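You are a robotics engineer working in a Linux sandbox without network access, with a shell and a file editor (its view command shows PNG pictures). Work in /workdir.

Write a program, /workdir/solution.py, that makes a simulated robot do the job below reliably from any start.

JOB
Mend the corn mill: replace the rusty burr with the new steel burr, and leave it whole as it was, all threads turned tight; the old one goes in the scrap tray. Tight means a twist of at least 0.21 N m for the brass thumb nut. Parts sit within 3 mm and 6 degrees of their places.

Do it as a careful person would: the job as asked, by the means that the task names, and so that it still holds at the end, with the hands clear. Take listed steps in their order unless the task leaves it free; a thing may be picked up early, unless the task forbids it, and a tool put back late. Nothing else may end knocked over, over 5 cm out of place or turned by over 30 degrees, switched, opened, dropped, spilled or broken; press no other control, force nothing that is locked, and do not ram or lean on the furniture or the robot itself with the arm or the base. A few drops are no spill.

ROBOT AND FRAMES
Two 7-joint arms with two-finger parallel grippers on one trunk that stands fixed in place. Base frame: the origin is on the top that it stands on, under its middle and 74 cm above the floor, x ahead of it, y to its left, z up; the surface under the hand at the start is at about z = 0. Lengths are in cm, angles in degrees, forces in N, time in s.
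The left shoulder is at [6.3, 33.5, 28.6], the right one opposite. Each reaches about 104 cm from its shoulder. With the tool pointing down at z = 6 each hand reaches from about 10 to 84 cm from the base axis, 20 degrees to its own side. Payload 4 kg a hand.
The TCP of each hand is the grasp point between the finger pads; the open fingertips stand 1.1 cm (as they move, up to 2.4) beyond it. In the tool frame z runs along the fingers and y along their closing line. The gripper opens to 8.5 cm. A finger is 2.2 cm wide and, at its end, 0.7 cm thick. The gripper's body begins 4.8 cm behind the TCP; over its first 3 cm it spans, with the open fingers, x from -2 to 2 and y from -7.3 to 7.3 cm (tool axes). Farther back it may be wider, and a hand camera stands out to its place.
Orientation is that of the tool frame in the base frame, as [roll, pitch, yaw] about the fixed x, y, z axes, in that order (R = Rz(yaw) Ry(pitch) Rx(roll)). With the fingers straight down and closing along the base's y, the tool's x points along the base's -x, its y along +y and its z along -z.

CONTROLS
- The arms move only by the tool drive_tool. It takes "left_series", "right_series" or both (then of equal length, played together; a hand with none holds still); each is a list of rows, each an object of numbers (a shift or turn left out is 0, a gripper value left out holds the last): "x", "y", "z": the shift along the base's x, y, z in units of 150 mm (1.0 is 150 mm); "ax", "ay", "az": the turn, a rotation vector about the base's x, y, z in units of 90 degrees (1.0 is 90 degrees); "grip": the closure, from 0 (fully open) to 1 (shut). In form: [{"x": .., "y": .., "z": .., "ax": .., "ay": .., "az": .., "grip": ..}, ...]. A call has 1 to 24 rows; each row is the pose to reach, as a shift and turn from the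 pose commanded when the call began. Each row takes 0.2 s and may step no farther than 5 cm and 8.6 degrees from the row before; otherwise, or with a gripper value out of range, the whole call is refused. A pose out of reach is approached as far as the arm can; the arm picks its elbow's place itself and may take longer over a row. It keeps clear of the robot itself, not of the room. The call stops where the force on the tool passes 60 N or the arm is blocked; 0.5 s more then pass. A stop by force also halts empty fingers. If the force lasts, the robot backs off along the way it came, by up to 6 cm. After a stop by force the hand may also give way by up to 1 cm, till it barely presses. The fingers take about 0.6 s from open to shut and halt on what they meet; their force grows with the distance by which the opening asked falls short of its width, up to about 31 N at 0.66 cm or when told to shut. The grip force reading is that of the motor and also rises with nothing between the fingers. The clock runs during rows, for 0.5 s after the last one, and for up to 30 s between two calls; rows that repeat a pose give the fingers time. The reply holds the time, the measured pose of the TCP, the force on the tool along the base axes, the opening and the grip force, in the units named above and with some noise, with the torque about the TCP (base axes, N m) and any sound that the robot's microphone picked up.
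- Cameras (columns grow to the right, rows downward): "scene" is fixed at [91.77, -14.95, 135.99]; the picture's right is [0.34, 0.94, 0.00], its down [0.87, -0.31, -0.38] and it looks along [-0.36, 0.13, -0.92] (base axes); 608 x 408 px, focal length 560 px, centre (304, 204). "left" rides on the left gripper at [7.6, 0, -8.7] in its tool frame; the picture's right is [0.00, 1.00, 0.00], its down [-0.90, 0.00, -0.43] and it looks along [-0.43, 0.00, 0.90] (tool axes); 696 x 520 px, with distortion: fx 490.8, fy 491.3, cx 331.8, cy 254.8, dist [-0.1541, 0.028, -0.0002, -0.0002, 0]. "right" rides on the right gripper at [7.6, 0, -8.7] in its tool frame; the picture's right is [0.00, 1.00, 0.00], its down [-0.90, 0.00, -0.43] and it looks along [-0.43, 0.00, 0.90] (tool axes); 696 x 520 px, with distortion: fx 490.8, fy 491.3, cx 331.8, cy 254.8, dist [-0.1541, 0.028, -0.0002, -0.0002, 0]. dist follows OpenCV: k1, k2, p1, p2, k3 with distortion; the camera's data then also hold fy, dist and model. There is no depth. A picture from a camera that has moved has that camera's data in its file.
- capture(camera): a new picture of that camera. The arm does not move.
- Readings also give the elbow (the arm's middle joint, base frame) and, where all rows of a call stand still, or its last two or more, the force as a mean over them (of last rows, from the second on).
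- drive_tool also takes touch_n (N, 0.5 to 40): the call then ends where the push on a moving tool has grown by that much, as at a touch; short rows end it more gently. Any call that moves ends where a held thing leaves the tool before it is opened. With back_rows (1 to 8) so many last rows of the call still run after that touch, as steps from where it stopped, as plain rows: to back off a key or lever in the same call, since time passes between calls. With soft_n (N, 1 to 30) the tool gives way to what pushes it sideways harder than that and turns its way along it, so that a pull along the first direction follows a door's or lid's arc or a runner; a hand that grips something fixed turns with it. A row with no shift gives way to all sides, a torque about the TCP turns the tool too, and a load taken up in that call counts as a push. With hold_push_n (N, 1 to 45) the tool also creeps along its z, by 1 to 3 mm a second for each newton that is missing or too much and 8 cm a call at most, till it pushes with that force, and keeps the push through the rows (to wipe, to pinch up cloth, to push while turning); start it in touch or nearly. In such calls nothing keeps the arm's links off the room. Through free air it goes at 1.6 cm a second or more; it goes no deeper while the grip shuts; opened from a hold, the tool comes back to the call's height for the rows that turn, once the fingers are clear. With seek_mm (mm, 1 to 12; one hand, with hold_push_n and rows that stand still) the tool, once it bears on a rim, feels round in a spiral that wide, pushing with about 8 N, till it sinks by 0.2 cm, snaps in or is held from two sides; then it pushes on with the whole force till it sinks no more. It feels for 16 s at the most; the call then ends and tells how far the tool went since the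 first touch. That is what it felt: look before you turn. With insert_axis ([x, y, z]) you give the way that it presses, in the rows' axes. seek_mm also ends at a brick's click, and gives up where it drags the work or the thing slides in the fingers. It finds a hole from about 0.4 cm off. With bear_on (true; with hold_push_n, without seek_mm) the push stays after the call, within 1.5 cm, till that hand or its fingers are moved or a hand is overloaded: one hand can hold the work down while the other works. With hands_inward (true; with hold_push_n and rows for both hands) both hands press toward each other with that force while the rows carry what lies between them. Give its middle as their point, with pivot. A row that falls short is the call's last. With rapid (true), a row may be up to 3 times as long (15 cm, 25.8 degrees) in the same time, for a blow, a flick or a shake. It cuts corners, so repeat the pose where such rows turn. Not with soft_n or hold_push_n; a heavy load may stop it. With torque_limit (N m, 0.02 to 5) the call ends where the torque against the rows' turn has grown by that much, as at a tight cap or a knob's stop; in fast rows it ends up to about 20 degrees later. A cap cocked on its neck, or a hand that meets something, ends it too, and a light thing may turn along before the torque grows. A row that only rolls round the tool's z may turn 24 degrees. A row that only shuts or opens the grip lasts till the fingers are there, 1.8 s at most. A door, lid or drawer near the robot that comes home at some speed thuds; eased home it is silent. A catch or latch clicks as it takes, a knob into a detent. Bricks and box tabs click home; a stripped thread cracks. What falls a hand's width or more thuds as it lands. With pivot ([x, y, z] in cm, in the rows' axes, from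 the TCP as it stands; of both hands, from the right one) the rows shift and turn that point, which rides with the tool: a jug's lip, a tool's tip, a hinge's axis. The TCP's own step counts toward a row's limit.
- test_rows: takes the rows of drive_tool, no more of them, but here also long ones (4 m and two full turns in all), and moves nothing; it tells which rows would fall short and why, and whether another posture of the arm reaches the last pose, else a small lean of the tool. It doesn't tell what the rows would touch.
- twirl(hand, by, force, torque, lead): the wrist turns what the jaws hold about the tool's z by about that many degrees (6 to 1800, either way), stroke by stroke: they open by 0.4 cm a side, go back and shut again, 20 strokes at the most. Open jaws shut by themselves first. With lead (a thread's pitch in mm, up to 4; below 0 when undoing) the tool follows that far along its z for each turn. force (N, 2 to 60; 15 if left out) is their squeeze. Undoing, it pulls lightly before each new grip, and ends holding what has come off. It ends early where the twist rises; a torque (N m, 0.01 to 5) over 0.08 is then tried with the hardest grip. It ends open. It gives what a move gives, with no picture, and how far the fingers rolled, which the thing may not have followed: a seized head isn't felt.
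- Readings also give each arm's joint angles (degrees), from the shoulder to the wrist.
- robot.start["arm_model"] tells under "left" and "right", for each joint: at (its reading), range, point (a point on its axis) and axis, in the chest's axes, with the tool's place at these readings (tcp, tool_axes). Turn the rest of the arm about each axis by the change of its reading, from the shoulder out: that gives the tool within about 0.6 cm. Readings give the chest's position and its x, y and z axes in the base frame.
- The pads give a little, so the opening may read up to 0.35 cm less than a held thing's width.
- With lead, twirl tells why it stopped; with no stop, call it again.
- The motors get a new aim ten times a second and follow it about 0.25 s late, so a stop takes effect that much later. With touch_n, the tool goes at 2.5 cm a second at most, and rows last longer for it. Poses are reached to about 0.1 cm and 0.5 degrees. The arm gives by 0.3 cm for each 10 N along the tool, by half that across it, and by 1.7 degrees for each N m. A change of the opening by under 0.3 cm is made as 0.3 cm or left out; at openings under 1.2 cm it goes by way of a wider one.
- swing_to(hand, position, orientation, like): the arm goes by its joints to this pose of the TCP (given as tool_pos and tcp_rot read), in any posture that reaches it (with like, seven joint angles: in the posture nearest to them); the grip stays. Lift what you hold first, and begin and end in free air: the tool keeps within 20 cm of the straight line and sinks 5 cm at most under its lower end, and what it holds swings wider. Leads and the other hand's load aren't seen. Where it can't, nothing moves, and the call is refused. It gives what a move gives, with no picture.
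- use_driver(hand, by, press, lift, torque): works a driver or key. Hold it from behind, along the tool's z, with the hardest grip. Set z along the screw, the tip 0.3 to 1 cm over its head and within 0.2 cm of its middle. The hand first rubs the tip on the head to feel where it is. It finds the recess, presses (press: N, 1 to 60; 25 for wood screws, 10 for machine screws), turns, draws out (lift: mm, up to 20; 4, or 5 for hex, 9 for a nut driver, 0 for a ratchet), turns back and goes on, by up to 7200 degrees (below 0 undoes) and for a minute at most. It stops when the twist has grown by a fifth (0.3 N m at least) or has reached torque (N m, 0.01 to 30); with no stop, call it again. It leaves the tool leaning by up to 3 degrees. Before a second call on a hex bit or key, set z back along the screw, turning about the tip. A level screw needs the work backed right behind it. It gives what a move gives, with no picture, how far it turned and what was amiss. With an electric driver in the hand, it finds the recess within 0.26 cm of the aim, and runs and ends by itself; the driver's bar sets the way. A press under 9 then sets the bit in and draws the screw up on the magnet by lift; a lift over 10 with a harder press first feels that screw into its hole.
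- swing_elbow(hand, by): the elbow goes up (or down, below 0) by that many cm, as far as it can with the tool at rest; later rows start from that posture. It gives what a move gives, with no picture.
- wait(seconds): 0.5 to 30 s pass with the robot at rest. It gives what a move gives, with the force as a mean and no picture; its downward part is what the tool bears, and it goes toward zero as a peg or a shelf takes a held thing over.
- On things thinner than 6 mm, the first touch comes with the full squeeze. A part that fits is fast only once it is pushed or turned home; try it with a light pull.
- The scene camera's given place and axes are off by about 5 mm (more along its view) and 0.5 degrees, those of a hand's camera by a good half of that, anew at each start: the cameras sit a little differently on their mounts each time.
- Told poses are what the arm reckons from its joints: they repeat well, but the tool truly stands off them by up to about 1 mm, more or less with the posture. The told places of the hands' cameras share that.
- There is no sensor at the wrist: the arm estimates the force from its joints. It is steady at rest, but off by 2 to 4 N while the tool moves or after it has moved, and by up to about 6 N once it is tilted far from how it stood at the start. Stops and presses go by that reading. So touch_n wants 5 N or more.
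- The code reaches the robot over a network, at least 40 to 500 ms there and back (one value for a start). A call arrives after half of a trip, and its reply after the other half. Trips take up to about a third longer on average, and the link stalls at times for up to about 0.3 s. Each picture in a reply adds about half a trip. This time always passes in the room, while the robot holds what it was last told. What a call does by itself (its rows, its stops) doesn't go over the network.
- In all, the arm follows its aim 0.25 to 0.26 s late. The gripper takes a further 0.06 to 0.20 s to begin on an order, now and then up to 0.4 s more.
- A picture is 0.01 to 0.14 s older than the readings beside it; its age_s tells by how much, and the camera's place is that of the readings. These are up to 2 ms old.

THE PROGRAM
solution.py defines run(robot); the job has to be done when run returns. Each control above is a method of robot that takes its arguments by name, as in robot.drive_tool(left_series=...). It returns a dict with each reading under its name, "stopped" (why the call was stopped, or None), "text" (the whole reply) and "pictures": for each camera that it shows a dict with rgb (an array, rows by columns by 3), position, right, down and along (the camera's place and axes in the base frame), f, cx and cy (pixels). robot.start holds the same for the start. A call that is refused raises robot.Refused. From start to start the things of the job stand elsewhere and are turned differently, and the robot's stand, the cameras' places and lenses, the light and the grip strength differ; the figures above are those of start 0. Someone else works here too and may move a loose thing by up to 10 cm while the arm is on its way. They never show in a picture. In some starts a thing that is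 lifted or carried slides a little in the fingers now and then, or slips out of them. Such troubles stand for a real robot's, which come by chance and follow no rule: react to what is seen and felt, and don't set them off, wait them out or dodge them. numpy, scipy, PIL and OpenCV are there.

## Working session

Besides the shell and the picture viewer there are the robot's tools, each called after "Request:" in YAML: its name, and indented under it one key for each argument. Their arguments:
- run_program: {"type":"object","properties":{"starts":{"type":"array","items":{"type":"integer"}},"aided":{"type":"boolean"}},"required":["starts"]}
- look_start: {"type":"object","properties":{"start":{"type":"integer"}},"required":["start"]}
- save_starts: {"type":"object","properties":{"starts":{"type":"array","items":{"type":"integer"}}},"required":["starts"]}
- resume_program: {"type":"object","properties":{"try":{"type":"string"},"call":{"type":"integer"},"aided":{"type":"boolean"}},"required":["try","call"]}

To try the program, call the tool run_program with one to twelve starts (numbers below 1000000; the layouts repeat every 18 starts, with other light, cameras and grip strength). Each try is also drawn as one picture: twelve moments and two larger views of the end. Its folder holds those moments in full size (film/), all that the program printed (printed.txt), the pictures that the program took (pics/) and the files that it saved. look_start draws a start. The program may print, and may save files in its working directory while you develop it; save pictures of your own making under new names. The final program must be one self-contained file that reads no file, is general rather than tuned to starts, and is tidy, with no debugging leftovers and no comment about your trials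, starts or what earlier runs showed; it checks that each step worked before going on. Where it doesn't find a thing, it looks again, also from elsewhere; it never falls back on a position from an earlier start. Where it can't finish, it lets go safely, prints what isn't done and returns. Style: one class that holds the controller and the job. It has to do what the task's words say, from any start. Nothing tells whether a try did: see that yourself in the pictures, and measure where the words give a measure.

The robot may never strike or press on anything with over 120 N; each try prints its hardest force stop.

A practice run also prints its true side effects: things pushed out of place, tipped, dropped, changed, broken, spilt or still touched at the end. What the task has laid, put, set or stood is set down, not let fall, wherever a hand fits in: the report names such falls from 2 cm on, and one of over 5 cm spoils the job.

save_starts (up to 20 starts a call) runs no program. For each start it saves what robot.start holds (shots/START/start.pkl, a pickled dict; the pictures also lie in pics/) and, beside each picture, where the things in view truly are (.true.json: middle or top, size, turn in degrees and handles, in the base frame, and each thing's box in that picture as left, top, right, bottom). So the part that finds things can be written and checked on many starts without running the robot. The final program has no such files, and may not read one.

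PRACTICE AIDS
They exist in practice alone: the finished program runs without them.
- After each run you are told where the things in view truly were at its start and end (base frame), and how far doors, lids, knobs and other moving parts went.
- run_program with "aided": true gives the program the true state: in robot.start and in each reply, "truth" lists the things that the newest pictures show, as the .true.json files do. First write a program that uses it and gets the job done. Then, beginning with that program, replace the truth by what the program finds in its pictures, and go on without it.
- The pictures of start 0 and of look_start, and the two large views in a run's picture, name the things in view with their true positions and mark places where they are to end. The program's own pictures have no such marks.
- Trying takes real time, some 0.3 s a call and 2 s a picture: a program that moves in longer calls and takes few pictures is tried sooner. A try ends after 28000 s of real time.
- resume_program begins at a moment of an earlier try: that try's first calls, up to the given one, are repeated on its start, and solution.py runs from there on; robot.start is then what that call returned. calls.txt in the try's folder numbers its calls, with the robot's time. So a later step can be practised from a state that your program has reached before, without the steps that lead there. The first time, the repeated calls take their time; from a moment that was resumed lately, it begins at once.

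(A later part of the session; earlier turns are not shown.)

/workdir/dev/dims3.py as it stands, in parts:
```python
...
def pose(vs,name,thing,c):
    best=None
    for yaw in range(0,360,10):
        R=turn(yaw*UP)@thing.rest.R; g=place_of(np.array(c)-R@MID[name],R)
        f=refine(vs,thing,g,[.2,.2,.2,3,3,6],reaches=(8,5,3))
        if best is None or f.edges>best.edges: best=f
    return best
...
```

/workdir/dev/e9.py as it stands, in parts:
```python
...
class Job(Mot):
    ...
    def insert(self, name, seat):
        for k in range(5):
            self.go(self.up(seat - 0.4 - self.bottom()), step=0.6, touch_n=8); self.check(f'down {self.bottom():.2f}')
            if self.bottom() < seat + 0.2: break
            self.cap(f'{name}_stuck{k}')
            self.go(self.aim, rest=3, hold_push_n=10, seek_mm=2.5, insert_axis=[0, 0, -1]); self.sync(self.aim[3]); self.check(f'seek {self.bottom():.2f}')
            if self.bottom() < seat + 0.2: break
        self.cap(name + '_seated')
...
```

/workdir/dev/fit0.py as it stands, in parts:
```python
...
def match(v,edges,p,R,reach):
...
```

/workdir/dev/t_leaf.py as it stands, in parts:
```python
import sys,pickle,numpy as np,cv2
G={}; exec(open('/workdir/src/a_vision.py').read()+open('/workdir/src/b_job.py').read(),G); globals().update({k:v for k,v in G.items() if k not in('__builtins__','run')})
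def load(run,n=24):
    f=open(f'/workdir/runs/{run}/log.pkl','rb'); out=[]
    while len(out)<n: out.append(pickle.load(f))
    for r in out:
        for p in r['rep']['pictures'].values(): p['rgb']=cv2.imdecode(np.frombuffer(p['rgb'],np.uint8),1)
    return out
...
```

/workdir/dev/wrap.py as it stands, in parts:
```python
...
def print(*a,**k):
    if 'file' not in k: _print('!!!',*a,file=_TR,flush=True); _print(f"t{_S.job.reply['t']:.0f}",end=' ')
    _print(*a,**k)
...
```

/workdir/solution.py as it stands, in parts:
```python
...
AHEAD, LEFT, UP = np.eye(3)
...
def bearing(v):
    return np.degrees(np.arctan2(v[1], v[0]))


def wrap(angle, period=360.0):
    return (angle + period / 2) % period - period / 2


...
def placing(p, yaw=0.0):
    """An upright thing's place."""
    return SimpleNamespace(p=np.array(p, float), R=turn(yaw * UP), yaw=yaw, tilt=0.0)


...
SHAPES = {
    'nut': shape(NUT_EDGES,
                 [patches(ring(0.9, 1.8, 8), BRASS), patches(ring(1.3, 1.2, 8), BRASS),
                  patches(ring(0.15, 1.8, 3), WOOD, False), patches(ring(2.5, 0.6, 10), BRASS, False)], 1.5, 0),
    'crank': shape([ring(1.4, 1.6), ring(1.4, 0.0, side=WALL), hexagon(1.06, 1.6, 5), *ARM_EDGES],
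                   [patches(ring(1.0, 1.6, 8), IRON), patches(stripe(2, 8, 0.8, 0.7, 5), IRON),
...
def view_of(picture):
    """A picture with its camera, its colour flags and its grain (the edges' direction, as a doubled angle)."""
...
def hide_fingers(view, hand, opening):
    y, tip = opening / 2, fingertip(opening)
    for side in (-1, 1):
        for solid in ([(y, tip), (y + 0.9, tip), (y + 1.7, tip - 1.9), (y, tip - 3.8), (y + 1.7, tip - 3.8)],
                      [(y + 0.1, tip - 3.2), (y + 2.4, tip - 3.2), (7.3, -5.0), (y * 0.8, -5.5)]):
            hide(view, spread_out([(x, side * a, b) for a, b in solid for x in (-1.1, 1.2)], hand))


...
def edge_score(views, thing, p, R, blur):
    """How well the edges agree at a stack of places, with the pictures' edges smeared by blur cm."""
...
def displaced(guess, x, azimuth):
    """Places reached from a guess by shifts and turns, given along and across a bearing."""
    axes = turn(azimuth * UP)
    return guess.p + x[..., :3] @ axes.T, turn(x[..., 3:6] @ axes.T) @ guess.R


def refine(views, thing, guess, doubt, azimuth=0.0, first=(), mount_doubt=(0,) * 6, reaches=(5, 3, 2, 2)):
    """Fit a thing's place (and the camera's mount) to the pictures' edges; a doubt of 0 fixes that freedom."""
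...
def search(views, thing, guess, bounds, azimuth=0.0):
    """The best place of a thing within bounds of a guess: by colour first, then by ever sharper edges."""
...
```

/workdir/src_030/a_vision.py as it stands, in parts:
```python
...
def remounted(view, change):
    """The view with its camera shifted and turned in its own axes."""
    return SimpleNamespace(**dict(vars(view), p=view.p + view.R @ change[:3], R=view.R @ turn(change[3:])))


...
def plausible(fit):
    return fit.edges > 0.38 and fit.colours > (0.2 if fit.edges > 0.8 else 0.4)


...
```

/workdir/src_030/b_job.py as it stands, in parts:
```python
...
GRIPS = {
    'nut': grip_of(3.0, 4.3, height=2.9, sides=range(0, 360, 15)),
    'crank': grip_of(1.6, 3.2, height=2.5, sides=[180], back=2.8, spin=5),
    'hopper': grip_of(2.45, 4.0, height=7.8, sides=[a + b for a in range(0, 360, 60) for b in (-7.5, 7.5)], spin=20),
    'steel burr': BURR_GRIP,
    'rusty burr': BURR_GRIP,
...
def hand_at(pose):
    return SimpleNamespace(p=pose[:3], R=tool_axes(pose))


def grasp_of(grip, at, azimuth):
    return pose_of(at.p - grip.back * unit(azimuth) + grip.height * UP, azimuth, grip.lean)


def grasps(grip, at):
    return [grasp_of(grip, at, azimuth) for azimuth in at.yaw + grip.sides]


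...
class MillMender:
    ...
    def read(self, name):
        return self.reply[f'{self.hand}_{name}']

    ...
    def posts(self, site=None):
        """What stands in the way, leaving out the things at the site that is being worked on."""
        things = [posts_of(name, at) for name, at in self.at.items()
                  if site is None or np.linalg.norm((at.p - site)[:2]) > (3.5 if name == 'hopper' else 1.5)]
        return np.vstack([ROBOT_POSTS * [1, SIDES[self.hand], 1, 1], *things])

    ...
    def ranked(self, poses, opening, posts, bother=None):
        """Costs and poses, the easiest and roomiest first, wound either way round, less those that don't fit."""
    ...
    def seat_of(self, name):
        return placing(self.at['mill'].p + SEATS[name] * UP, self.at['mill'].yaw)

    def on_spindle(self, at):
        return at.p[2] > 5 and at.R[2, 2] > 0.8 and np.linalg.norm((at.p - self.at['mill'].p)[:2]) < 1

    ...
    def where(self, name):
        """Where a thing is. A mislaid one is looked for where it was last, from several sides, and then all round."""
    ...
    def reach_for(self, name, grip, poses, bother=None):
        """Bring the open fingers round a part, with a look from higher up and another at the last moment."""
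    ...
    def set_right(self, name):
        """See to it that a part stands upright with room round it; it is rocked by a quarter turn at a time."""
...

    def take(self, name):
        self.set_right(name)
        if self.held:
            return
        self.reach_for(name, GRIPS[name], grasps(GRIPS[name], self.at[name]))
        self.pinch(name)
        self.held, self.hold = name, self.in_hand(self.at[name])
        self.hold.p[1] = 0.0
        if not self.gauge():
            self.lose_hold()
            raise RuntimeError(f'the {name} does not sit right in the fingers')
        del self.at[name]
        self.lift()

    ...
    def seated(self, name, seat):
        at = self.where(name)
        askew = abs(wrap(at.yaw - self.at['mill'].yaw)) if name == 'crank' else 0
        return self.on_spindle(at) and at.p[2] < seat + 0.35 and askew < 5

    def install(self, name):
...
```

View /workdir/runs/030_start207/film.png

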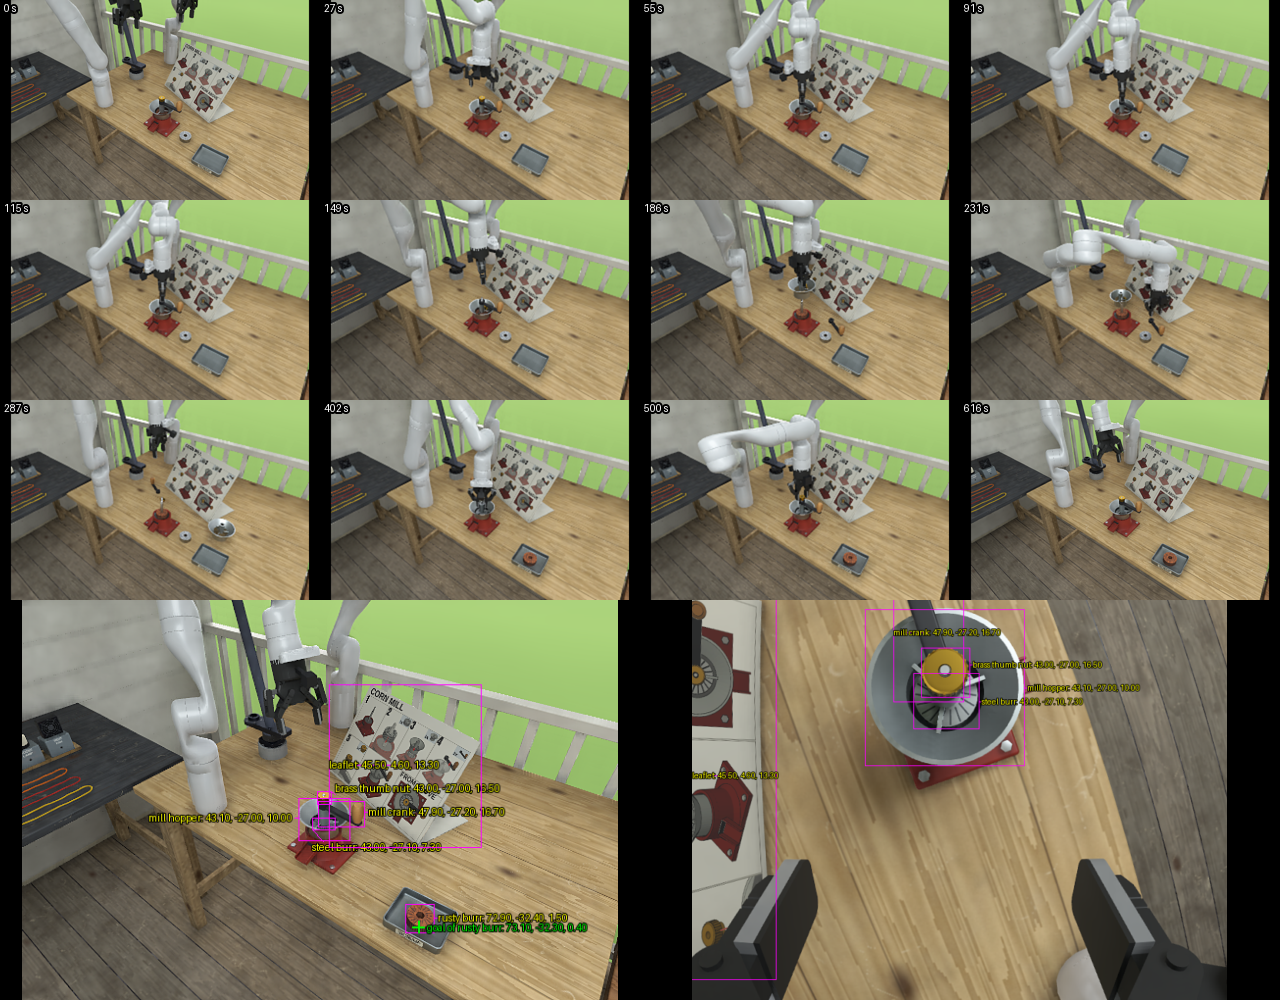

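Request:
run_program:
  starts: [213,214,215,216,217,218,226,229,232,234,236,237]

```text
start 213: the program ran to its end; ended at 431 s after 266 calls; force stops 0; side effects: none; picture: runs/031_start213/film.png
truly, at the start (base frame, cm): steel burr middle [58.4, -11.1, 1.1], turned 154.0 degrees; mill hopper middle [53.0, -27.0, 10.0], turned 0.0 degrees; mill crank middle [57.9, -27.0, 16.7], turned 0.0 degrees; brass thumb nut middle [53.0, -27.0, 16.5], turned 0.0 degrees; rusty burr middle [53.0, -27.0, 7.3], turned 0.0 degrees; scrap top [78.3, -21.5, 0.4], turned -19.0 degrees; leaflet middle [61.4, 10.9, 13.3], turned 7.0 degrees
truly, at the end (base frame, cm): steel burr middle [53.0, -27.0, 7.3], turned 120.0 degrees; mill hopper middle [53.1, -27.0, 10.0], turned 0.0 degrees; mill crank middle [57.9, -27.1, 16.7], turned -1.0 degrees; brass thumb nut middle [53.0, -27.0, 16.5], turned 95.0 degrees; rusty burr middle [78.2, -21.5, 1.5], turned 10.0 degrees; scrap top [78.3, -21.5, 0.4], turned -19.0 degrees; leaflet middle [61.4, 10.9, 13.3], turned 7.0 degrees
The mill is mended.

start 214: the program ran to its end; ended at 464 s after 269 calls; force stops 0; side effects: none; picture: runs/031_start214/film.png
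truly, at the start (base frame, cm): steel burr middle [24.5, 6.1, 1.1], turned 136.0 degrees; mill hopper middle [17.0, -7.0, 10.0], turned 90.0 degrees; mill crank middle [17.0, -2.1, 16.7], turned 90.0 degrees; brass thumb nut middle [17.0, -7.0, 16.5], turned 90.0 degrees; rusty burr middle [17.0, -7.0, 7.3], turned 90.0 degrees; scrap top [13.1, 18.6, 0.4], turned 91.0 degrees; scrap tray middle [13.1, 18.6, 1.3], turned 91.0 degrees
truly, at the end (base frame, cm): steel burr middle [17.0, -7.0, 7.3], turned 150.0 degrees; mill hopper middle [17.0, -7.0, 10.0], turned 90.0 degrees; mill crank middle [17.1, -2.1, 16.7], turned 88.0 degrees; brass thumb nut middle [17.0, -7.0, 16.5], turned -157.0 degrees; rusty burr middle [13.0, 18.6, 1.5], turned 50.0 degrees; scrap top [13.1, 18.6, 0.4], turned 91.0 degrees; scrap tray middle [13.1, 18.6, 1.3], turned 91.0 degrees
Trouble: the arm finds no way there
The mill is mended.

start 215: the program ran to its end; ended at 431 s after 265 calls; force stops 0; side effects: none; picture: runs/031_start215/film.png
truly, at the start (base frame, cm): steel burr middle [67.4, -26.2, 1.1], turned -135.0 degrees; mill hopper middle [53.0, -27.0, 10.0], turned 0.0 degrees; mill crank middle [57.9, -27.0, 16.7], turned 0.0 degrees; brass thumb nut middle [53.0, -27.0, 16.5], turned 0.0 degrees; rusty burr middle [53.0, -27.0, 7.3], turned 0.0 degrees; scrap top [82.4, -17.3, 0.4], turned -20.0 degrees; leaflet middle [43.8, 6.7, 13.3], turned 7.0 degrees
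truly, at the end (base frame, cm): steel burr middle [53.0, -27.0, 7.3], turned -120.0 degrees; mill hopper middle [53.0, -27.1, 10.0], turned 0.0 degrees; mill crank middle [57.9, -27.2, 16.7], turned -2.0 degrees; brass thumb nut middle [53.0, -27.0, 16.5], turned -163.0 degrees; rusty burr middle [82.3, -17.2, 1.5], turned 50.0 degrees; scrap top [82.4, -17.3, 0.4], turned -20.0 degrees; leaflet middle [43.8, 6.7, 13.3], turned 7.0 degrees
The mill is mended.

start 216: the program ran to its end; ended at 519 s after 268 calls; force stops 0; side effects: none; picture: runs/031_start216/film.png
truly, at the start (base frame, cm): steel burr middle [43.7, 14.8, 1.1], turned 132.0 degrees; mill hopper middle [42.4, -2.8, 10.0], turned 45.0 degrees; mill crank middle [45.9, 0.7, 16.7], turned 45.0 degrees; brass thumb nut middle [42.4, -2.8, 16.5], turned 45.0 degrees; rusty burr middle [42.4, -2.8, 7.3], turned 45.0 degrees; scrap top [62.1, 19.4, 0.4], turned 50.0 degrees; leaflet middle [21.2, 18.6, 13.3], turned 36.0 degrees
truly, at the end (base frame, cm): steel burr middle [42.4, -2.8, 7.3], turned 105.0 degrees; mill hopper middle [42.4, -2.8, 10.0], turned 45.0 degrees; mill crank middle [46.0, 0.5, 16.7], turned 43.0 degrees; brass thumb nut middle [42.4, -2.8, 16.5], turned -87.0 degrees; rusty burr middle [62.2, 19.4, 1.5], turned 30.0 degrees; scrap top [62.1, 19.4, 0.4], turned 50.0 degrees; leaflet middle [21.2, 18.6, 13.3], turned 36.0 degrees
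The mill is mended.

start 217: the program ran to its end; ended at 450 s after 280 calls; force stops 0; side effects: none; picture: runs/031_start217/film.png
truly, at the start (base frame, cm): steel burr middle [50.7, -37.2, 1.1], turned 46.0 degrees; mill hopper middle [43.0, -27.0, 10.0], turned 0.0 degrees; mill crank middle [47.9, -27.0, 16.7], turned 0.0 degrees; brass thumb nut middle [43.0, -27.0, 16.5], turned 0.0 degrees; rusty burr middle [43.0, -27.0, 7.3], turned 0.0 degrees; scrap top [69.5, -23.3, 0.4], turned -31.0 degrees; leaflet middle [46.1, 15.1, 13.3], turned 12.0 degrees
truly, at the end (base frame, cm): steel burr middle [43.0, -27.0, 7.3], turned 60.0 degrees; mill hopper middle [43.0, -27.0, 10.0], turned 0.0 degrees; mill crank middle [47.9, -27.1, 16.7], turned -2.0 degrees; brass thumb nut middle [43.0, -27.0, 16.5], turned -172.0 degrees; rusty burr middle [69.6, -23.0, 1.5], turned 0.0 degrees; scrap top [69.5, -23.3, 0.4], turned -31.0 degrees
Trouble: the crank is not where it was
The mill is mended.

start 218: the program ran to its end; ended at 505 s after 284 calls; force stops 0; side effects: none; picture: runs/031_start218/film.png
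truly, at the start (base frame, cm): steel burr middle [40.7, 13.4, 1.1], turned -77.0 degrees; mill hopper middle [49.5, 4.2, 10.0], turned 45.0 degrees; mill crank middle [53.0, 7.7, 16.7], turned 45.0 degrees; brass thumb nut middle [49.5, 4.2, 16.5], turned 45.0 degrees; rusty burr middle [49.5, 4.2, 7.3], turned 45.0 degrees; scrap top [68.2, 19.8, 0.4], turned 69.0 degrees; leaflet middle [21.5, 17.8, 13.3], turned 41.0 degrees
truly, at the end (base frame, cm): steel burr middle [49.5, 4.3, 7.3], turned -75.0 degrees; mill hopper middle [49.5, 4.3, 10.0], turned 45.0 degrees; mill crank middle [53.0, 7.6, 16.7], turned 43.0 degrees; brass thumb nut middle [49.5, 4.2, 16.5], turned -104.0 degrees; rusty burr middle [68.1, 19.7, 1.5], turned -40.0 degrees; scrap top [68.2, 19.8, 0.4], turned 69.0 degrees; leaflet middle [21.5, 17.8, 13.3], turned 41.0 degrees
The mill is mended.

start 226: the program ran to its end; ended at 488 s after 290 calls; force stops 0; side effects: none; picture: runs/031_start226/film.png
truly, at the start (base frame, cm): steel burr middle [26.2, -12.5, 1.1], turned -32.0 degrees; mill hopper middle [17.0, -17.0, 10.0], turned 90.0 degrees; mill crank middle [17.0, -12.1, 16.7], turned 90.0 degrees; brass thumb nut middle [17.0, -17.0, 16.5], turned 90.0 degrees; rusty burr middle [17.0, -17.0, 7.3], turned 90.0 degrees; scrap top [14.6, 9.8, 0.4], turned -79.0 degrees
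truly, at the end (base frame, cm): steel burr middle [17.0, -17.0, 7.3], turned -30.0 degrees; mill hopper middle [17.0, -17.1, 10.0], turned -141.0 degrees; mill crank middle [17.1, -12.1, 16.7], turned 88.0 degrees; brass thumb nut middle [17.0, -17.0, 16.5], turned 67.0 degrees; rusty burr middle [14.6, 9.7, 1.5], turned 80.0 degrees; scrap top [14.6, 9.8, 0.4], turned -79.0 degrees; scrap tray middle [14.6, 9.8, 1.3], turned -79.0 degrees
The mill is mended.

start 229: the program ran to its end; ended at 579 s after 332 calls; force stops 0; side effects: none; picture: runs/031_start229/film.png
truly, at the start (base frame, cm): steel burr middle [21.0, -2.7, 1.1], turned 166.0 degrees; mill hopper middle [17.0, -17.0, 10.0], turned 90.0 degrees; mill crank middle [17.0, -12.1, 16.7], turned 90.0 degrees; brass thumb nut middle [17.0, -17.0, 16.5], turned 90.0 degrees; rusty burr middle [17.0, -17.0, 7.3], turned 90.0 degrees; scrap top [16.3, 15.7, 0.4], turned 77.0 degrees
truly, at the end (base frame, cm): steel burr middle [17.0, -17.0, 7.3], turned -30.0 degrees; mill hopper middle [17.1, -17.0, 10.0], turned 90.0 degrees; mill crank middle [17.2, -12.1, 16.7], turned 88.0 degrees; brass thumb nut middle [17.0, -17.0, 16.5], turned 38.0 degrees; rusty burr middle [16.2, 15.7, 1.5], turned 30.0 degrees; scrap top [16.3, 15.7, 0.4], turned 77.0 degrees; scrap tray middle [16.3, 15.7, 1.3], turned 77.0 degrees
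Trouble: the nut has slipped out of the fingers
Trouble: the hopper has slipped out of the fingers
The mill is mended.

start 232: the program ran to its end; ended at 561 s after 286 calls; force stops 0; side effects: none; picture: runs/031_start232/film.png
truly, at the start (base frame, cm): steel burr middle [24.5, 6.1, 1.1], turned 136.0 degrees; mill hopper middle [17.0, -7.0, 10.0], turned 90.0 degrees; mill crank middle [17.0, -2.1, 16.7], turned 90.0 degrees; brass thumb nut middle [17.0, -7.0, 16.5], turned 90.0 degrees; rusty burr middle [17.0, -7.0, 7.3], turned 90.0 degrees; scrap top [13.1, 18.6, 0.4], turned 91.0 degrees
truly, at the end (base frame, cm): steel burr middle [17.0, -7.0, 7.3], turned 150.0 degrees; mill hopper middle [17.0, -7.0, 10.0], turned 89.0 degrees; mill crank middle [17.1, -2.1, 16.7], turned 88.0 degrees; brass thumb nut middle [17.0, -7.0, 16.5], turned 41.0 degrees; rusty burr middle [13.1, 18.7, 1.5], turned 50.0 degrees; scrap top [13.1, 18.6, 0.4], turned 91.0 degrees; scrap tray middle [13.1, 18.6, 1.3], turned 91.0 degrees
Trouble: the arm finds no way there
The mill is mended.

start 234: the program ran to its end; ended at 666 s after 417 calls; force stops 0; side effects: none; picture: runs/031_start234/film.png
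truly, at the start (base frame, cm): steel burr middle [43.7, 14.8, 1.1], turned 132.0 degrees; mill hopper middle [42.4, -2.8, 10.0], turned 45.0 degrees; mill crank middle [45.9, 0.7, 16.7], turned 45.0 degrees; brass thumb nut middle [42.4, -2.8, 16.5], turned 45.0 degrees; rusty burr middle [42.4, -2.8, 7.3], turned 45.0 degrees; scrap top [62.1, 19.4, 0.4], turned 50.0 degrees; leaflet middle [21.2, 18.6, 13.3], turned 36.0 degrees
truly, at the end (base frame, cm): steel burr middle [42.4, -2.8, 7.3], turned 105.0 degrees; mill hopper middle [42.4, -2.8, 10.0], turned 42.0 degrees; mill crank middle [46.0, 0.6, 16.7], turned 43.0 degrees; brass thumb nut middle [42.4, -2.8, 16.5], turned 108.0 degrees; rusty burr middle [62.0, 19.3, 1.5], turned 60.0 degrees; scrap top [62.1, 19.4, 0.4], turned 50.0 degrees; leaflet middle [21.2, 18.6, 13.3], turned 36.0 degrees
Trouble: the nut has slipped out of the fingers
Trouble: the nut has moved
Trouble: the nut has slipped out of the fingers
Trouble: the rusty burr has slipped out of the fingers
The mill is mended.

start 236: the program ran to its end; ended at 472 s after 284 calls; force stops 0; side effects: none; picture: runs/031_start236/film.png
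truly, at the start (base frame, cm): steel burr middle [40.7, 13.4, 1.1], turned -77.0 degrees; mill hopper middle [49.5, 4.2, 10.0], turned 45.0 degrees; mill crank middle [53.0, 7.7, 16.7], turned 45.0 degrees; brass thumb nut middle [49.5, 4.2, 16.5], turned 45.0 degrees; rusty burr middle [49.5, 4.2, 7.3], turned 45.0 degrees; scrap top [68.2, 19.8, 0.4], turned 69.0 degrees; leaflet middle [21.5, 17.8, 13.3], turned 41.0 degrees
truly, at the end (base frame, cm): steel burr middle [49.5, 4.2, 7.3], turned -75.0 degrees; mill hopper middle [49.5, 4.2, 10.0], turned 45.0 degrees; mill crank middle [53.0, 7.6, 16.7], turned 43.0 degrees; brass thumb nut middle [49.5, 4.2, 16.5], turned -102.0 degrees; rusty burr middle [68.3, 19.7, 1.5], turned -40.0 degrees; scrap top [68.2, 19.8, 0.4], turned 69.0 degrees; leaflet middle [21.5, 17.8, 13.3], turned 41.0 degrees
The mill is mended.

start 237: the program ran to its end; ended at 459 s after 278 calls; force stops 0; side effects: none; picture: runs/031_start237/film.png
truly, at the start (base frame, cm): steel burr middle [55.3, 2.9, 1.1], turned -92.0 degrees; mill hopper middle [42.4, -2.8, 10.0], turned 45.0 degrees; mill crank middle [45.9, 0.7, 16.7], turned 45.0 degrees; brass thumb nut middle [42.4, -2.8, 16.5], turned 45.0 degrees; rusty burr middle [42.4, -2.8, 7.3], turned 45.0 degrees; scrap top [67.4, 15.9, 0.4], turned 83.0 degrees; leaflet middle [25.2, 15.7, 13.3], turned 50.0 degrees; scrap tray middle [67.4, 15.9, 1.3], turned 83.0 degrees
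truly, at the end (base frame, cm): steel burr middle [42.5, -2.8, 7.3], turned -135.0 degrees; mill hopper middle [42.5, -2.8, 10.0], turned 45.0 degrees; mill crank middle [45.9, 0.6, 16.7], turned 44.0 degrees; brass thumb nut middle [42.4, -2.8, 16.5], turned -97.0 degrees; rusty burr middle [67.4, 15.8, 1.5], turned -10.0 degrees; scrap top [67.4, 15.9, 0.4], turned 83.0 degrees; leaflet middle [25.2, 15.7, 13.3], turned 50.0 degrees
Trouble: the steel burr is not where it was
The mill is mended.
```

```bash
cd /workdir; ls runs/031_start226/pics | grep png | tr '\n' ' '; echo; cat dev/mont.py; sed -n 195,235p runs/031_start226/calls.txt | tr '\n' ';'; for d in runs/031_start2*; do echo -n "$(grep -c twirl $d/calls.txt) "; done; cat runs/031_start226/pics/$(ls runs/031_start226/pics | grep json | tail -1)
```

```text
000_left.png 000_right.png 000_scene.png 004_left.png 010_left.png 012_left.png 015_left.png 017_left.png 024_left.png 026_left.png 080_left.png 084_left.png 087_left.png 090_left.png 093_left.png 097_left.png 102_left.png 105_left.png 108_left.png 112_left.png 114_left.png 118_left.png 123_left.png 126_left.png 129_left.png 133_left.png 135_left.png 139_left.png 144_left.png 146_left.png 147_left.png 150_left.png 154_left.png 159_left.png 161_left.png 175_left.png 179_left.png 182_left.png 184_left.png 189_left.png 193_left.png 195_left.png 198_left.png 202_left.png 205_left.png 207_left.png 211_left.png 216_left.png 218_left.png 221_left.png 224_left.png 231_left.png 233_left.png 237_left.png 241_left.png 244_left.png 247_left.png 251_left.png 254_left.png 256_left.png 261_left.png 265_left.png 267_left.png 270_left.png 273_left.png 279_left.png 281_left.png 314_left.png 317_left.png 324_left.png 328_left.png 329_left.png 333_left.png 
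import sys,cv2,numpy as np
# usage: mont.py out cols scale files...
out,cols,sc=sys.argv[1],int(sys.argv[2]),float(sys.argv[3])
ims=[]
for f in sys.argv[4:]:
    im=cv2.imread(f); im=cv2.resize(im,None,fx=sc,fy=sc,interpolation=cv2.INTER_CUBIC if sc>1 else cv2.INTER_AREA)
    cv2.putText(im,'/'.join(f.split('/')[-3:])[-32:],(5,18),0,0.55,(0,255,255),2); ims.append(im)
H=max(i.shape[0] for i in ims); W=max(i.shape[1] for i in ims)
ims=[cv2.copyMakeBorder(i,0,H-i.shape[0],0,W-i.shape[1],0) for i in ims]
while len(ims)%cols: ims.append(np.zeros_like(ims[0]))
cv2.imwrite(out,np.vstack([np.hstack(ims[i:i+cols]) for i in range(0,len(ims),cols)]))
195 294.5 s drive_tool;196 296.9 s drive_tool;197 297.1 s capture;198 298.9 s drive_tool;199 299.1 s capture;200 300.4 s drive_tool;201 301.8 s drive_tool;202 303.1 s drive_tool;203 303.2 s capture;204 304.6 s drive_tool;205 304.7 s test_rows;206 308.8 s drive_tool;207 308.9 s capture;208 310.1 s drive_tool;209 310.2 s capture;210 311.4 s drive_tool;211 314.2 s drive_tool;212 314.3 s capture;213 315.4 s drive_tool;214 316.7 s drive_tool;215 317.8 s drive_tool;216 317.9 s capture;217 318.6 s test_rows;218 320.8 s drive_tool;219 320.9 s capture;220 322.7 s drive_tool;221 322.8 s capture;222 324.0 s drive_tool;223 325.5 s drive_tool;224 326.8 s drive_tool;225 326.9 s capture;226 328.2 s drive_tool;227 328.4 s test_rows;228 330.8 s drive_tool;229 331.0 s capture;230 332.1 s drive_tool;231 332.2 s capture;232 333.4 s drive_tool;233 335.1 s drive_tool;234 335.3 s capture;235 336.6 s drive_tool;2 2 2 2 2 2 2 2 2 2 2 2 {"position": [18.57, -11.6, 41.94], "right": [-0.9498, 0.3129, -0.0021], "down": [0.3113, 0.9456, 0.0946], "along": [0.0316, 0.0892, -0.9955], "f": 490.8, "cx": 331.8, "cy": 254.8, "fy": 491.3, "dist": [-0.1541, 0.028, -0.0002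, -0.0002, 0], "model": "radial", "age_s": 0.04}
```

```bash
cd /workdir && P=runs/031_start226/pics; python dev/mont.py view/h226.png 4 0.55 $P/{017,123,126,129,133,139,216,218,221,224,231,233,237,241,244,333}_left.png && echo ok
```

```text
ok
```

View /workdir/view/h226.png

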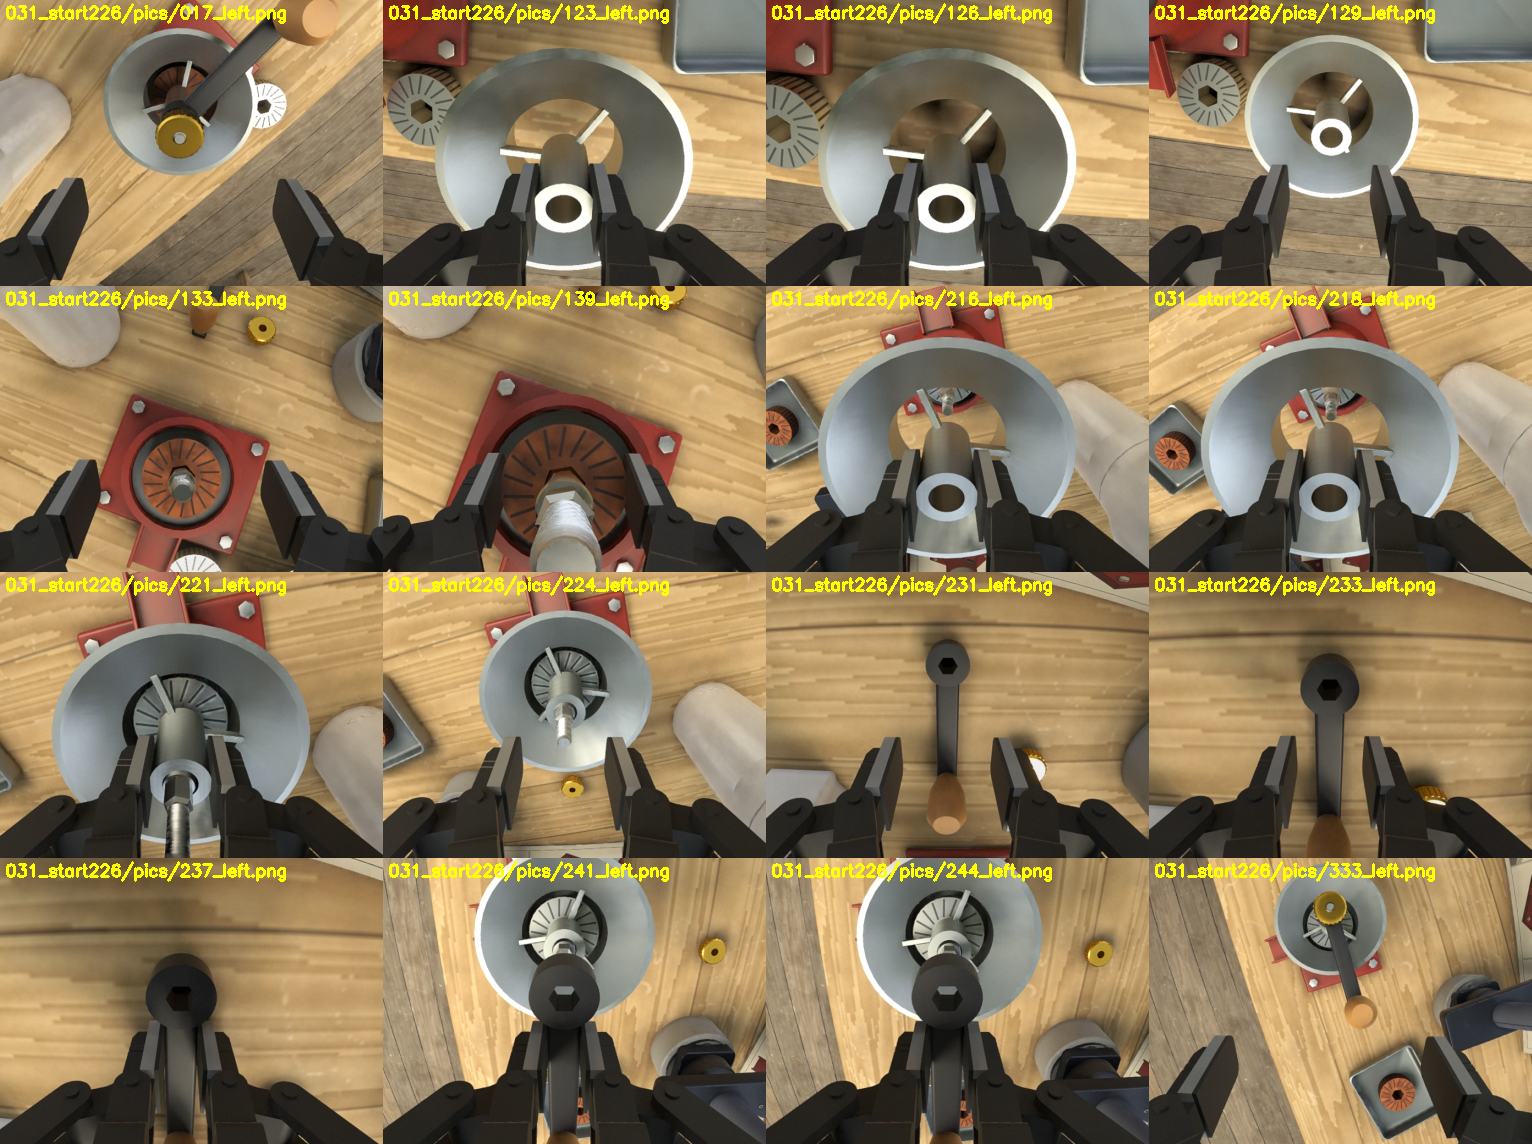

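```bash
cd /workdir && cat > dev/t_226.py <<'E'
import sys,json,glob; sys.path.insert(0,'/workdir')
from solution import *
D='/workdir/runs/031_start226/pics/'
def V(n):
    j=json.load(open(D+f'{n:03d}_left.json')); j['rgb']=cv2.imread(D+f'{n:03d}_left.png')[...,::-1]; return view_of(j)
for n,p in [(17,(17,-17,6.2)),(26,(17,-17,6.2)),(129,(26,-2,0)),(205,(26,-2,0)),(207,(26,-2,0)),(211,(26,-2,0)),(216,(17,-17,18.6)),(218,(17,-17,18.1)),(221,(17,-17,6.2)),(224,(17,-17,6.2)),(241,(17,-17,6.2)),(251,(17,-17,6.2)),(254,(17,-17,6.2)),(279,(17,-17,6.2)),(333,(17,-17,6.2))]:
    v=V(n); r=5 if p[2]==0 else 1
    f=search([v],SHAPES['hopper'],placing(p,90),[r,r,0.8,2,2,60])
    print(n,f.p.round(2),'yaw%120',round(wrap(f.yaw-90,120),1),'cam az',round(bearing(np.cross(v.R[:,0],-UP)),1),round(f.edges,2),round(f.colours,2))
E
python dev/t_226.py; rm -rf __pycache__
```

```text
17 [ 16.64 -16.86   6.19] yaw%120 -0.5 cam az 132.5 0.57 0.93
26 [ 16.61 -16.9    6.21] yaw%120 -0.5 cam az 132.6 0.51 0.64
129 [ 2.57e+01 -2.12e+00  2.00e-02] yaw%120 29.6 cam az -172.7 0.83 0.82
205 [ 2.602e+01 -2.280e+00  2.000e-02] yaw%120 29.6 cam az -112.8 0.82 0.85
207 [ 2.599e+01 -2.310e+00  2.000e-02] yaw%120 29.7 cam az -112.8 0.74 0.87
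211 [ 2.593e+01 -2.290e+00  1.000e-02] yaw%120 29.6 cam az -112.8 0.65 0.78
216 [ 17.08 -16.96  19.01] yaw%120 8.5 cam az -14.2 0.66 0.66
218 [ 17.23 -16.96  18.44] yaw%120 -0.3 cam az -23.0 0.67 0.63
221 [ 17.21 -16.99   6.22] yaw%120 9.0 cam az -13.6 0.6 0.69
224 [ 17.18 -16.97   6.24] yaw%120 8.9 cam az -13.6 0.72 0.87
241 [ 17.01 -17.34   6.21] yaw%120 9.0 cam az -89.8 0.64 0.92
251 [ 17.01 -17.32   6.19] yaw%120 9.0 cam az -86.9 0.6 1.0
254 [ 17.  -17.    6.2] yaw%120 -0.0 cam az -149.4 0.0 0.0
279 [ 16.81 -16.71   6.2 ] yaw%120 8.8 cam az 72.2 0.51 0.93
333 [ 16.94 -17.27   6.29] yaw%120 8.7 cam az -108.2 0.55 0.94
```

```bash
cd /workdir && cat > dev/t_226b.py <<'E'
import sys,json,glob; sys.path.insert(0,'/workdir')
from solution import *
D='/workdir/runs/031_start226/pics/'
C=Rotation.from_matrix(np.array([[0,1,0],[-0.9,0,-0.43],[-0.43,0,0.9]]).T).as_matrix()
def V(n):
    j=json.load(open(D+f'{n:03d}_left.json')); j['rgb']=cv2.imread(D+f'{n:03d}_left.png')[...,::-1]; v=view_of(j)
    R=v.R@C.T; h=SimpleNamespace(R=R,p=v.p-R@[7.6,0,-8.7]); hide_fingers(v,h,2.42); return v,h
th=SHAPES['hopper']
for n in (211,216,218,221):
    v,h=V(n); az=bearing(-h.R[:,0]*-1)
    t=search([v],th,placing(h.p-7.8*UP,90),[1,1,0.8,2,2,60])
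    print(n,h.p.round(2),round(az,1),'fit',round(wrap(t.yaw-90,120),1),round(t.edges,2))
    for dy in (-9,0,9):
        g=placing(t.p,t.yaw+dy)
        fit=search([v],th,g,[0.8,0.3,0.8,1,10,20],az); a=(round(wrap(fit.yaw-t.yaw),1),round(fit.edges,2),fit.x[:6].round(1))
        fit=refine([v],th,g,[0.4,0.15,0.4,0,0,10],az,fit.x[:6]*[1,1,1,0,0,1])
        print('   ',dy,a,round(wrap(fit.yaw-t.yaw),1),round(fit.edges,2))
    spun=np.array([[0,0,0,0,0,y] for y in range(-20,21,2)],float)
    print('   ',edge_score([v],th,*displaced(t,spun,0),0.03).round(2))
E
python dev/t_226b.py; rm -rf __pycache__
```

```text
211 [25.88 -2.14  7.7 ] -112.8 fit 20.9 0.77
    -9 (np.float64(-0.1), np.float64(0.77), array([-0. , -0. ,  0. ,  0.1,  0.2,  8.9])) 0.0 0.77
    0 (np.float64(0.0), np.float64(0.77), array([-0. , -0. ,  0. ,  0.1,  0.2,  0. ])) 0.1 0.76
    9 (np.float64(0.1), np.float64(0.78), array([-0. , -0. ,  0. ,  0.1,  0.2, -8.9])) 0.2 0.76
    [0.88 0.86 0.85 0.88 0.87 0.87 0.89 0.88 0.88 0.89 0.9  0.88 0.85 0.85
 0.91 0.93 0.83 0.79 0.79 0.77 0.74]
216 [ 16.94 -17.08  26.7 ] -14.2 fit 8.6 0.79
    -9 (np.float64(0.0), np.float64(0.79), array([ 0. , -0. , -0. ,  0.4,  0.1,  9. ])) 0.3 0.74
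    0 (np.float64(0.0), np.float64(0.79), array([-0. , -0. ,  0. ,  0.3,  0.1,  0. ])) 0.3 0.74
    9 (np.float64(0.1), np.float64(0.78), array([-0. , -0. , -0. ,  0.3,  0.2, -8.9])) 0.3 0.73
    [0.76 0.8  0.79 0.79 0.83 0.82 0.78 0.79 0.75 0.8  0.89 0.82 0.73 0.74
 0.71 0.67 0.69 0.67 0.64 0.62 0.6 ]
218 [ 17.07 -17.05  26.12] -23.0 fit -11.7 0.78
    -9 (np.float64(11.3), np.float64(0.81), array([ 0. , -0. ,  0. ,  0.4,  0.1, 20.3])) 11.2 0.76
    0 (np.float64(11.4), np.float64(0.81), array([-0. , -0. ,  0. ,  0.3,  0.2, 11.4])) 11.3 0.77
    9 (np.float64(11.4), np.float64(0.81), array([-0. , -0. ,  0. ,  0.3,  0.2,  2.4])) 11.6 0.77
    [0.81 0.8  0.82 0.85 0.84 0.84 0.81 0.79 0.8  0.86 0.85 0.85 0.8  0.76
 0.75 0.88 0.91 0.82 0.75 0.72 0.7 ]
221 [ 17.07 -17.1   13.9 ] -13.6 fit -0.8 0.68
    -9 (np.float64(-0.1), np.float64(0.68), array([-0. , -0. ,  0. ,  0.3,  0.2,  8.9])) -0.0 0.63
    0 (np.float64(0.0), np.float64(0.68), array([-0. , -0. ,  0. ,  0.3,  0.2,  0. ])) 0.1 0.62
    9 (np.float64(1.1), np.float64(0.66), array([-0. , -0. ,  0. ,  0.3,  0.3, -7.9])) 1.1 0.62
    [0.64 0.65 0.62 0.63 0.64 0.63 0.68 0.69 0.66 0.66 0.7  0.68 0.66 0.65
 0.71 0.76 0.68 0.58 0.6  0.6  0.56]
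```

```bash
cd /workdir && cat > dev/t_hy.py <<'E'
import glob,re,collections,numpy as np
S=collections.defaultdict(list)
for f in sorted(glob.glob('/workdir/runs/02[0-9]*/trace.txt')):
    run=f.split('/')[-2]; tag=''
    for l in open(f):
        m=re.match(r'(\d+) PIC (\S+)',l)
        if m: n,tag=m.groups()
        m=re.match(r'\s+fit (hopper|steel burr|crank) \[(.*?)\] yaw (\S+) tilt (\S+) e(\S+) c(\S+) ERR (\S+) (\S+) (\S+) yaw (\S+) true tilt (\S+)',l)
        if m and float(m.group(11))<20:
            k='gauge' if 'gauge' in tag else 'let_go' if 'let_go' in tag else 'reach' if 'reach_for' in tag else 'other'
            S[m.group(1),k].append((abs(float(m.group(10))),run,n,tag[-40:],m.group(5)))
for k,v in sorted(S.items()):
    e=np.array([x[0] for x in v]); print(k,len(e),'p50 %.1f p95 %.1f >3: %d'%(np.median(e),np.percentile(e,95),(e>3).sum()))
    if k[0]=='hopper':
        for x in sorted(v)[::-1][:8]:
            if x[0]>3: print('     ',x)
E
python dev/t_hy.py
```

```text
('crank', 'gauge') 415 p50 0.2 p95 0.6 >3: 0
('crank', 'let_go') 110 p50 0.1 p95 0.4 >3: 0
('crank', 'other') 44 p50 0.4 p95 1.7 >3: 2
('crank', 'reach') 284 p50 0.2 p95 0.5 >3: 0
('hopper', 'gauge') 428 p50 0.2 p95 0.8 >3: 15
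      (37.9, '028_start100', '217', 'lay_aside.take.gauge:hopper', '0.52')
      (11.3, '026_start109', '91', 'free_nut.lay_aside.set_down.gauge:hopper', '0.70')
      (11.1, '024_start101', '165', 'run_nut_down.install.gauge:hopper', '0.78')
      (10.9, '026_start109', '94', 'ut.lay_aside.set_down.lower.gauge:hopper', '0.65')
      (10.7, '026_start118', '330', 'run_nut_down.install.gauge:hopper', '0.75')
      (10.0, '026_start109', '88', 'ght.free_nut.lay_aside.take.gauge:hopper', '0.60')
      (9.9, '024_start101', '167', 'run_nut_down.install.gauge:hopper', '0.79')
      (9.8, '020_start82', '167', 'install.gauge:hopper', '0.77')
('hopper', 'let_go') 117 p50 0.2 p95 0.5 >3: 0
('hopper', 'other') 59 p50 0.4 p95 0.8 >3: 1
      (45.0, '028_start102', '145', 'right.awkward.where.look_at_scene:hopper', '0.46')
('hopper', 'reach') 283 p50 0.1 p95 0.5 >3: 2
      (57.0, '028_start100', '213', 'lay_aside.take.reach_for.confirm:hopper', '0.51')
      (54.0, '028_start100', '211', 'lay_aside.take.reach_for.confirm:hopper', '0.59')
('steel burr', 'gauge') 225 p50 0.2 p95 0.5 >3: 0
('steel burr', 'let_go') 52 p50 0.2 p95 0.5 >3: 0
('steel burr', 'other') 120 p50 0.4 p95 1.7 >3: 1
('steel burr', 'reach') 155 p50 0.2 p95 0.6 >3: 0
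```

```bash
cd /workdir && cat > dev/t_hspin.py <<'E'
import glob,pickle,numpy as np
from scipy.spatial.transform import Rotation
def recs(d):
    f=open(d,'rb')
    while True:
        try: yield pickle.load(f)
        except EOFError: return
wrap=lambda a,p=360:(a+p/2)%p-p/2
out=[]
for d in sorted(glob.glob('/workdir/runs/02[4-9]*/log.pkl')):
    ref=None; rep=None
    for r in recs(d):
        if 't' in r['rep'] and 'left_tcp_rot' in r['rep']: rep=r['rep']
        P=r['rep'].get('pictures'); 
        if not P or 'scene' in P or not r['tag'].endswith(':hopper'): continue
        T=[t for t in r['rep'].get('truth') or [] if t['name']=='mill hopper']
        if not T: continue
        h=list(P)[0]; rel=T[0]['yaw']-rep[h+'_tcp_rot'][2]
        if 'reach_for.confirm' in r['tag']: ref=rel
        elif 'gauge' in r['tag'] and ref is not None: out.append((round(abs(wrap(rel-ref)),1),d.split('/')[-2],r['n'],r['tag'][-30:],T[0]['tilt']))
e=np.array([o[0] for o in out]); print(len(e),np.percentile(e,[50,90,99]))
for o in sorted(out)[::-1][:25]: print(o)
E
python dev/t_hspin.py
```

```text
317 [0.1   0.7   4.384]
(15.3, '024_start102', 130, 'de.set_down.lower.gauge:hopper', 9)
(15.0, '024_start102', 136, 'de.set_down.lower.gauge:hopper', 0)
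(15.0, '024_start102', 133, 'ay_aside.set_down.gauge:hopper', 0)
(4.4, '029_start101', 178, 'all.ease_on.lower.gauge:hopper', 0)
(4.3, '029_start93', 194, 'all.ease_on.lower.gauge:hopper', 0)
(3.9, '026_start118', 89, 'de.set_down.lower.gauge:hopper', 0)
(3.6, '029_start93', 189, 'install.gauge:hopper', 0)
(3.3, '029_start93', 191, 'install.gauge:hopper', 0)
(3.3, '029_start101', 175, 'install.gauge:hopper', 1)
(3.3, '029_start101', 173, 'install.gauge:hopper', 1)
(3.3, '028_start100', 217, 'lay_aside.take.gauge:hopper', 0)
(3.0, '026_start118', 86, 'ay_aside.set_down.gauge:hopper', 1)
(2.3, '027_start144', 89, 'de.set_down.lower.gauge:hopper', 0)
(2.0, '027_start144', 86, 'ay_aside.set_down.gauge:hopper', 0)
(1.9, '026_start118', 83, 'ut.lay_aside.take.gauge:hopper', 0)
(1.3, '024_start106', 231, 'all.ease_on.lower.gauge:hopper', 0)
(1.3, '024_start102', 128, 'de.set_down.lower.gauge:hopper', 1)
(1.1, '024_start105', 190, 'all.ease_on.lower.gauge:hopper', 0)
(1.0, '028_start103', 151, 'lay_aside.take.gauge:hopper', 0)
(1.0, '028_start101', 224, 'lay_aside.take.gauge:hopper', 0)
(1.0, '024_start98', 86, 'ut.lay_aside.take.gauge:hopper', 0)
(1.0, '024_start106', 300, 'ay_aside.set_down.gauge:hopper', 1)
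(1.0, '024_start106', 223, 'down.install.take.gauge:hopper', 0)
(1.0, '024_start101', 258, 'ut.lay_aside.take.gauge:hopper', 0)
(1.0, '024_start101', 89, 'ay_aside.set_down.gauge:hopper', 0)
```

```bash
cd /workdir && python - <<'E'
p='src/b_job.py'
s=open(p).read()
def rep(old,new):
    global s
    assert s.count(old)==1,(s.count(old),old)
    s=s.replace(old,new)
rep("for b in (-7.5, 7.5)], spin=20),","for b in (-7.5, 7.5)], spin=4),")
rep("""        at = self.where(name)
        askew = abs(wrap(at.yaw - self.at['mill'].yaw)) if name == 'crank' else 0
        return self.on_spindle(at) and at.p[2] < seat + 0.35 and askew < 5
""","""        at = self.where(name)
        askew = abs(wrap(at.yaw - self.at['mill'].yaw, SHAPES[name].period)) if name in ('crank', 'hopper') else 0
        return self.on_spindle(at) and at.p[2] < seat + 0.35 and askew < 5
""")
rep("""    def take(self, name):
        self.set_right(name)
        if self.held:
            return
        self.reach_for(name, GRIPS[name], grasps(GRIPS[name], self.at[name]))
""","""    def refitting(self, pose):
        \"\"\"The cost of putting the hopper back just as it was, once it is taken with a pose.\"\"\"
        seat, grip = self.seat_of('hopper'), GRIPS['hopper']
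        there = grasp_of(grip, seat, pose[3] + seat.yaw - self.at['hopper'].yaw)
        return min([25.0] + [cost for cost, _ in self.ranked([there], grip.opening + 1, self.posts(seat.p))])

    def take(self, name):
        self.set_right(name)
        if self.held:
            return
        grip = GRIPS[name]
        self.reach_for(name, grip, grasps(grip, self.at[name]), bother=self.refitting if name == 'hopper' else None)
""")
open(p,'w').write(s)
E
awk 'length>120{print FILENAME": "FNR}' src/*.py
cat src/a_vision.py src/b_job.py > /tmp/sol.py
cat > dev/t_hg.py <<'E'
import glob,pickle,sys,numpy as np
sys.path.insert(0,'/tmp')
from sol import *
from multiprocessing import Pool
def recs(d):
    f=open(d,'rb')
    while True:
        try: yield pickle.load(f)
        except EOFError: return
def one(d):
    out=[]; rep=None
    for r in recs(d):
        if 't' in r['rep'] and 'left_tcp_rot' in r['rep']: rep=r['rep']
        P=r['rep'].get('pictures')
        if not P or 'scene' in P or not r['tag'].endswith('gauge:hopper'): continue
        T=[t for t in r['rep'].get('truth') or [] if t['name']=='mill hopper']
        if not T or T[0]['tilt']>5: continue
        h=list(P)[0]; pic=dict(P[h],rgb=cv2.imdecode(np.frombuffer(P[h]['rgb'],np.uint8),1))
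        v=remounted(view_of(pic),r['mount']); e=rep[h+'_tcp_rot']; pose=np.array([*rep[h+'_tool_pos'],e[2],-e[1],wrap(e[0]-180)])
        hide_fingers(v,hand_at(pose),rep[h+'_gripper_width'])
        g=placing(np.array(T[0]['centre'])-3.85*UP,T[0]['yaw']+0.7); res=[]
        for spin in (20,4):
            fit=search([v],SHAPES['hopper'],g,[0.8,0.3,0.8,1,10,spin],pose[3])
            if abs(fit.x[4])<2.5: fit=refine([v],SHAPES['hopper'],g,[0.4,0.15,0.4,0,0,spin/2],pose[3],fit.x[:6]*[1,1,1,0,0,1])
            res+=[wrap(fit.yaw-T[0]['yaw'],120),np.linalg.norm((fit.p-g.p)[:2]),plausible(fit)]
        out.append((*res,d.split('/')[-2],r['n']))
    return out
with Pool(6) as p: O=sum(p.map(one,sorted(glob.glob('/workdir/runs/02[4-9]*/log.pkl'))),[])
A=np.array([o[:6] for o in O],float); print(len(A))
for k in (0,3): print('yaw>3:',(abs(A[:,k])>3).sum(),'max',abs(A[:,k]).max().round(1),'pos p95',np.percentile(A[:,k+1],95).round(2),'implausible',(A[:,k+2]==0).sum())
for o in O:
    if abs(o[3])>2: print(np.round(o[:6],1),o[6:])
E
time python dev/t_hg.py
```

```text
316
yaw>3: 13 max 20.7 pos p95 0.16 implausible 0
yaw>3: 0 max 1.1 pos p95 0.16 implausible 0
real	2m11.590s
user	3m46.237s
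sys	0m11.975s
```

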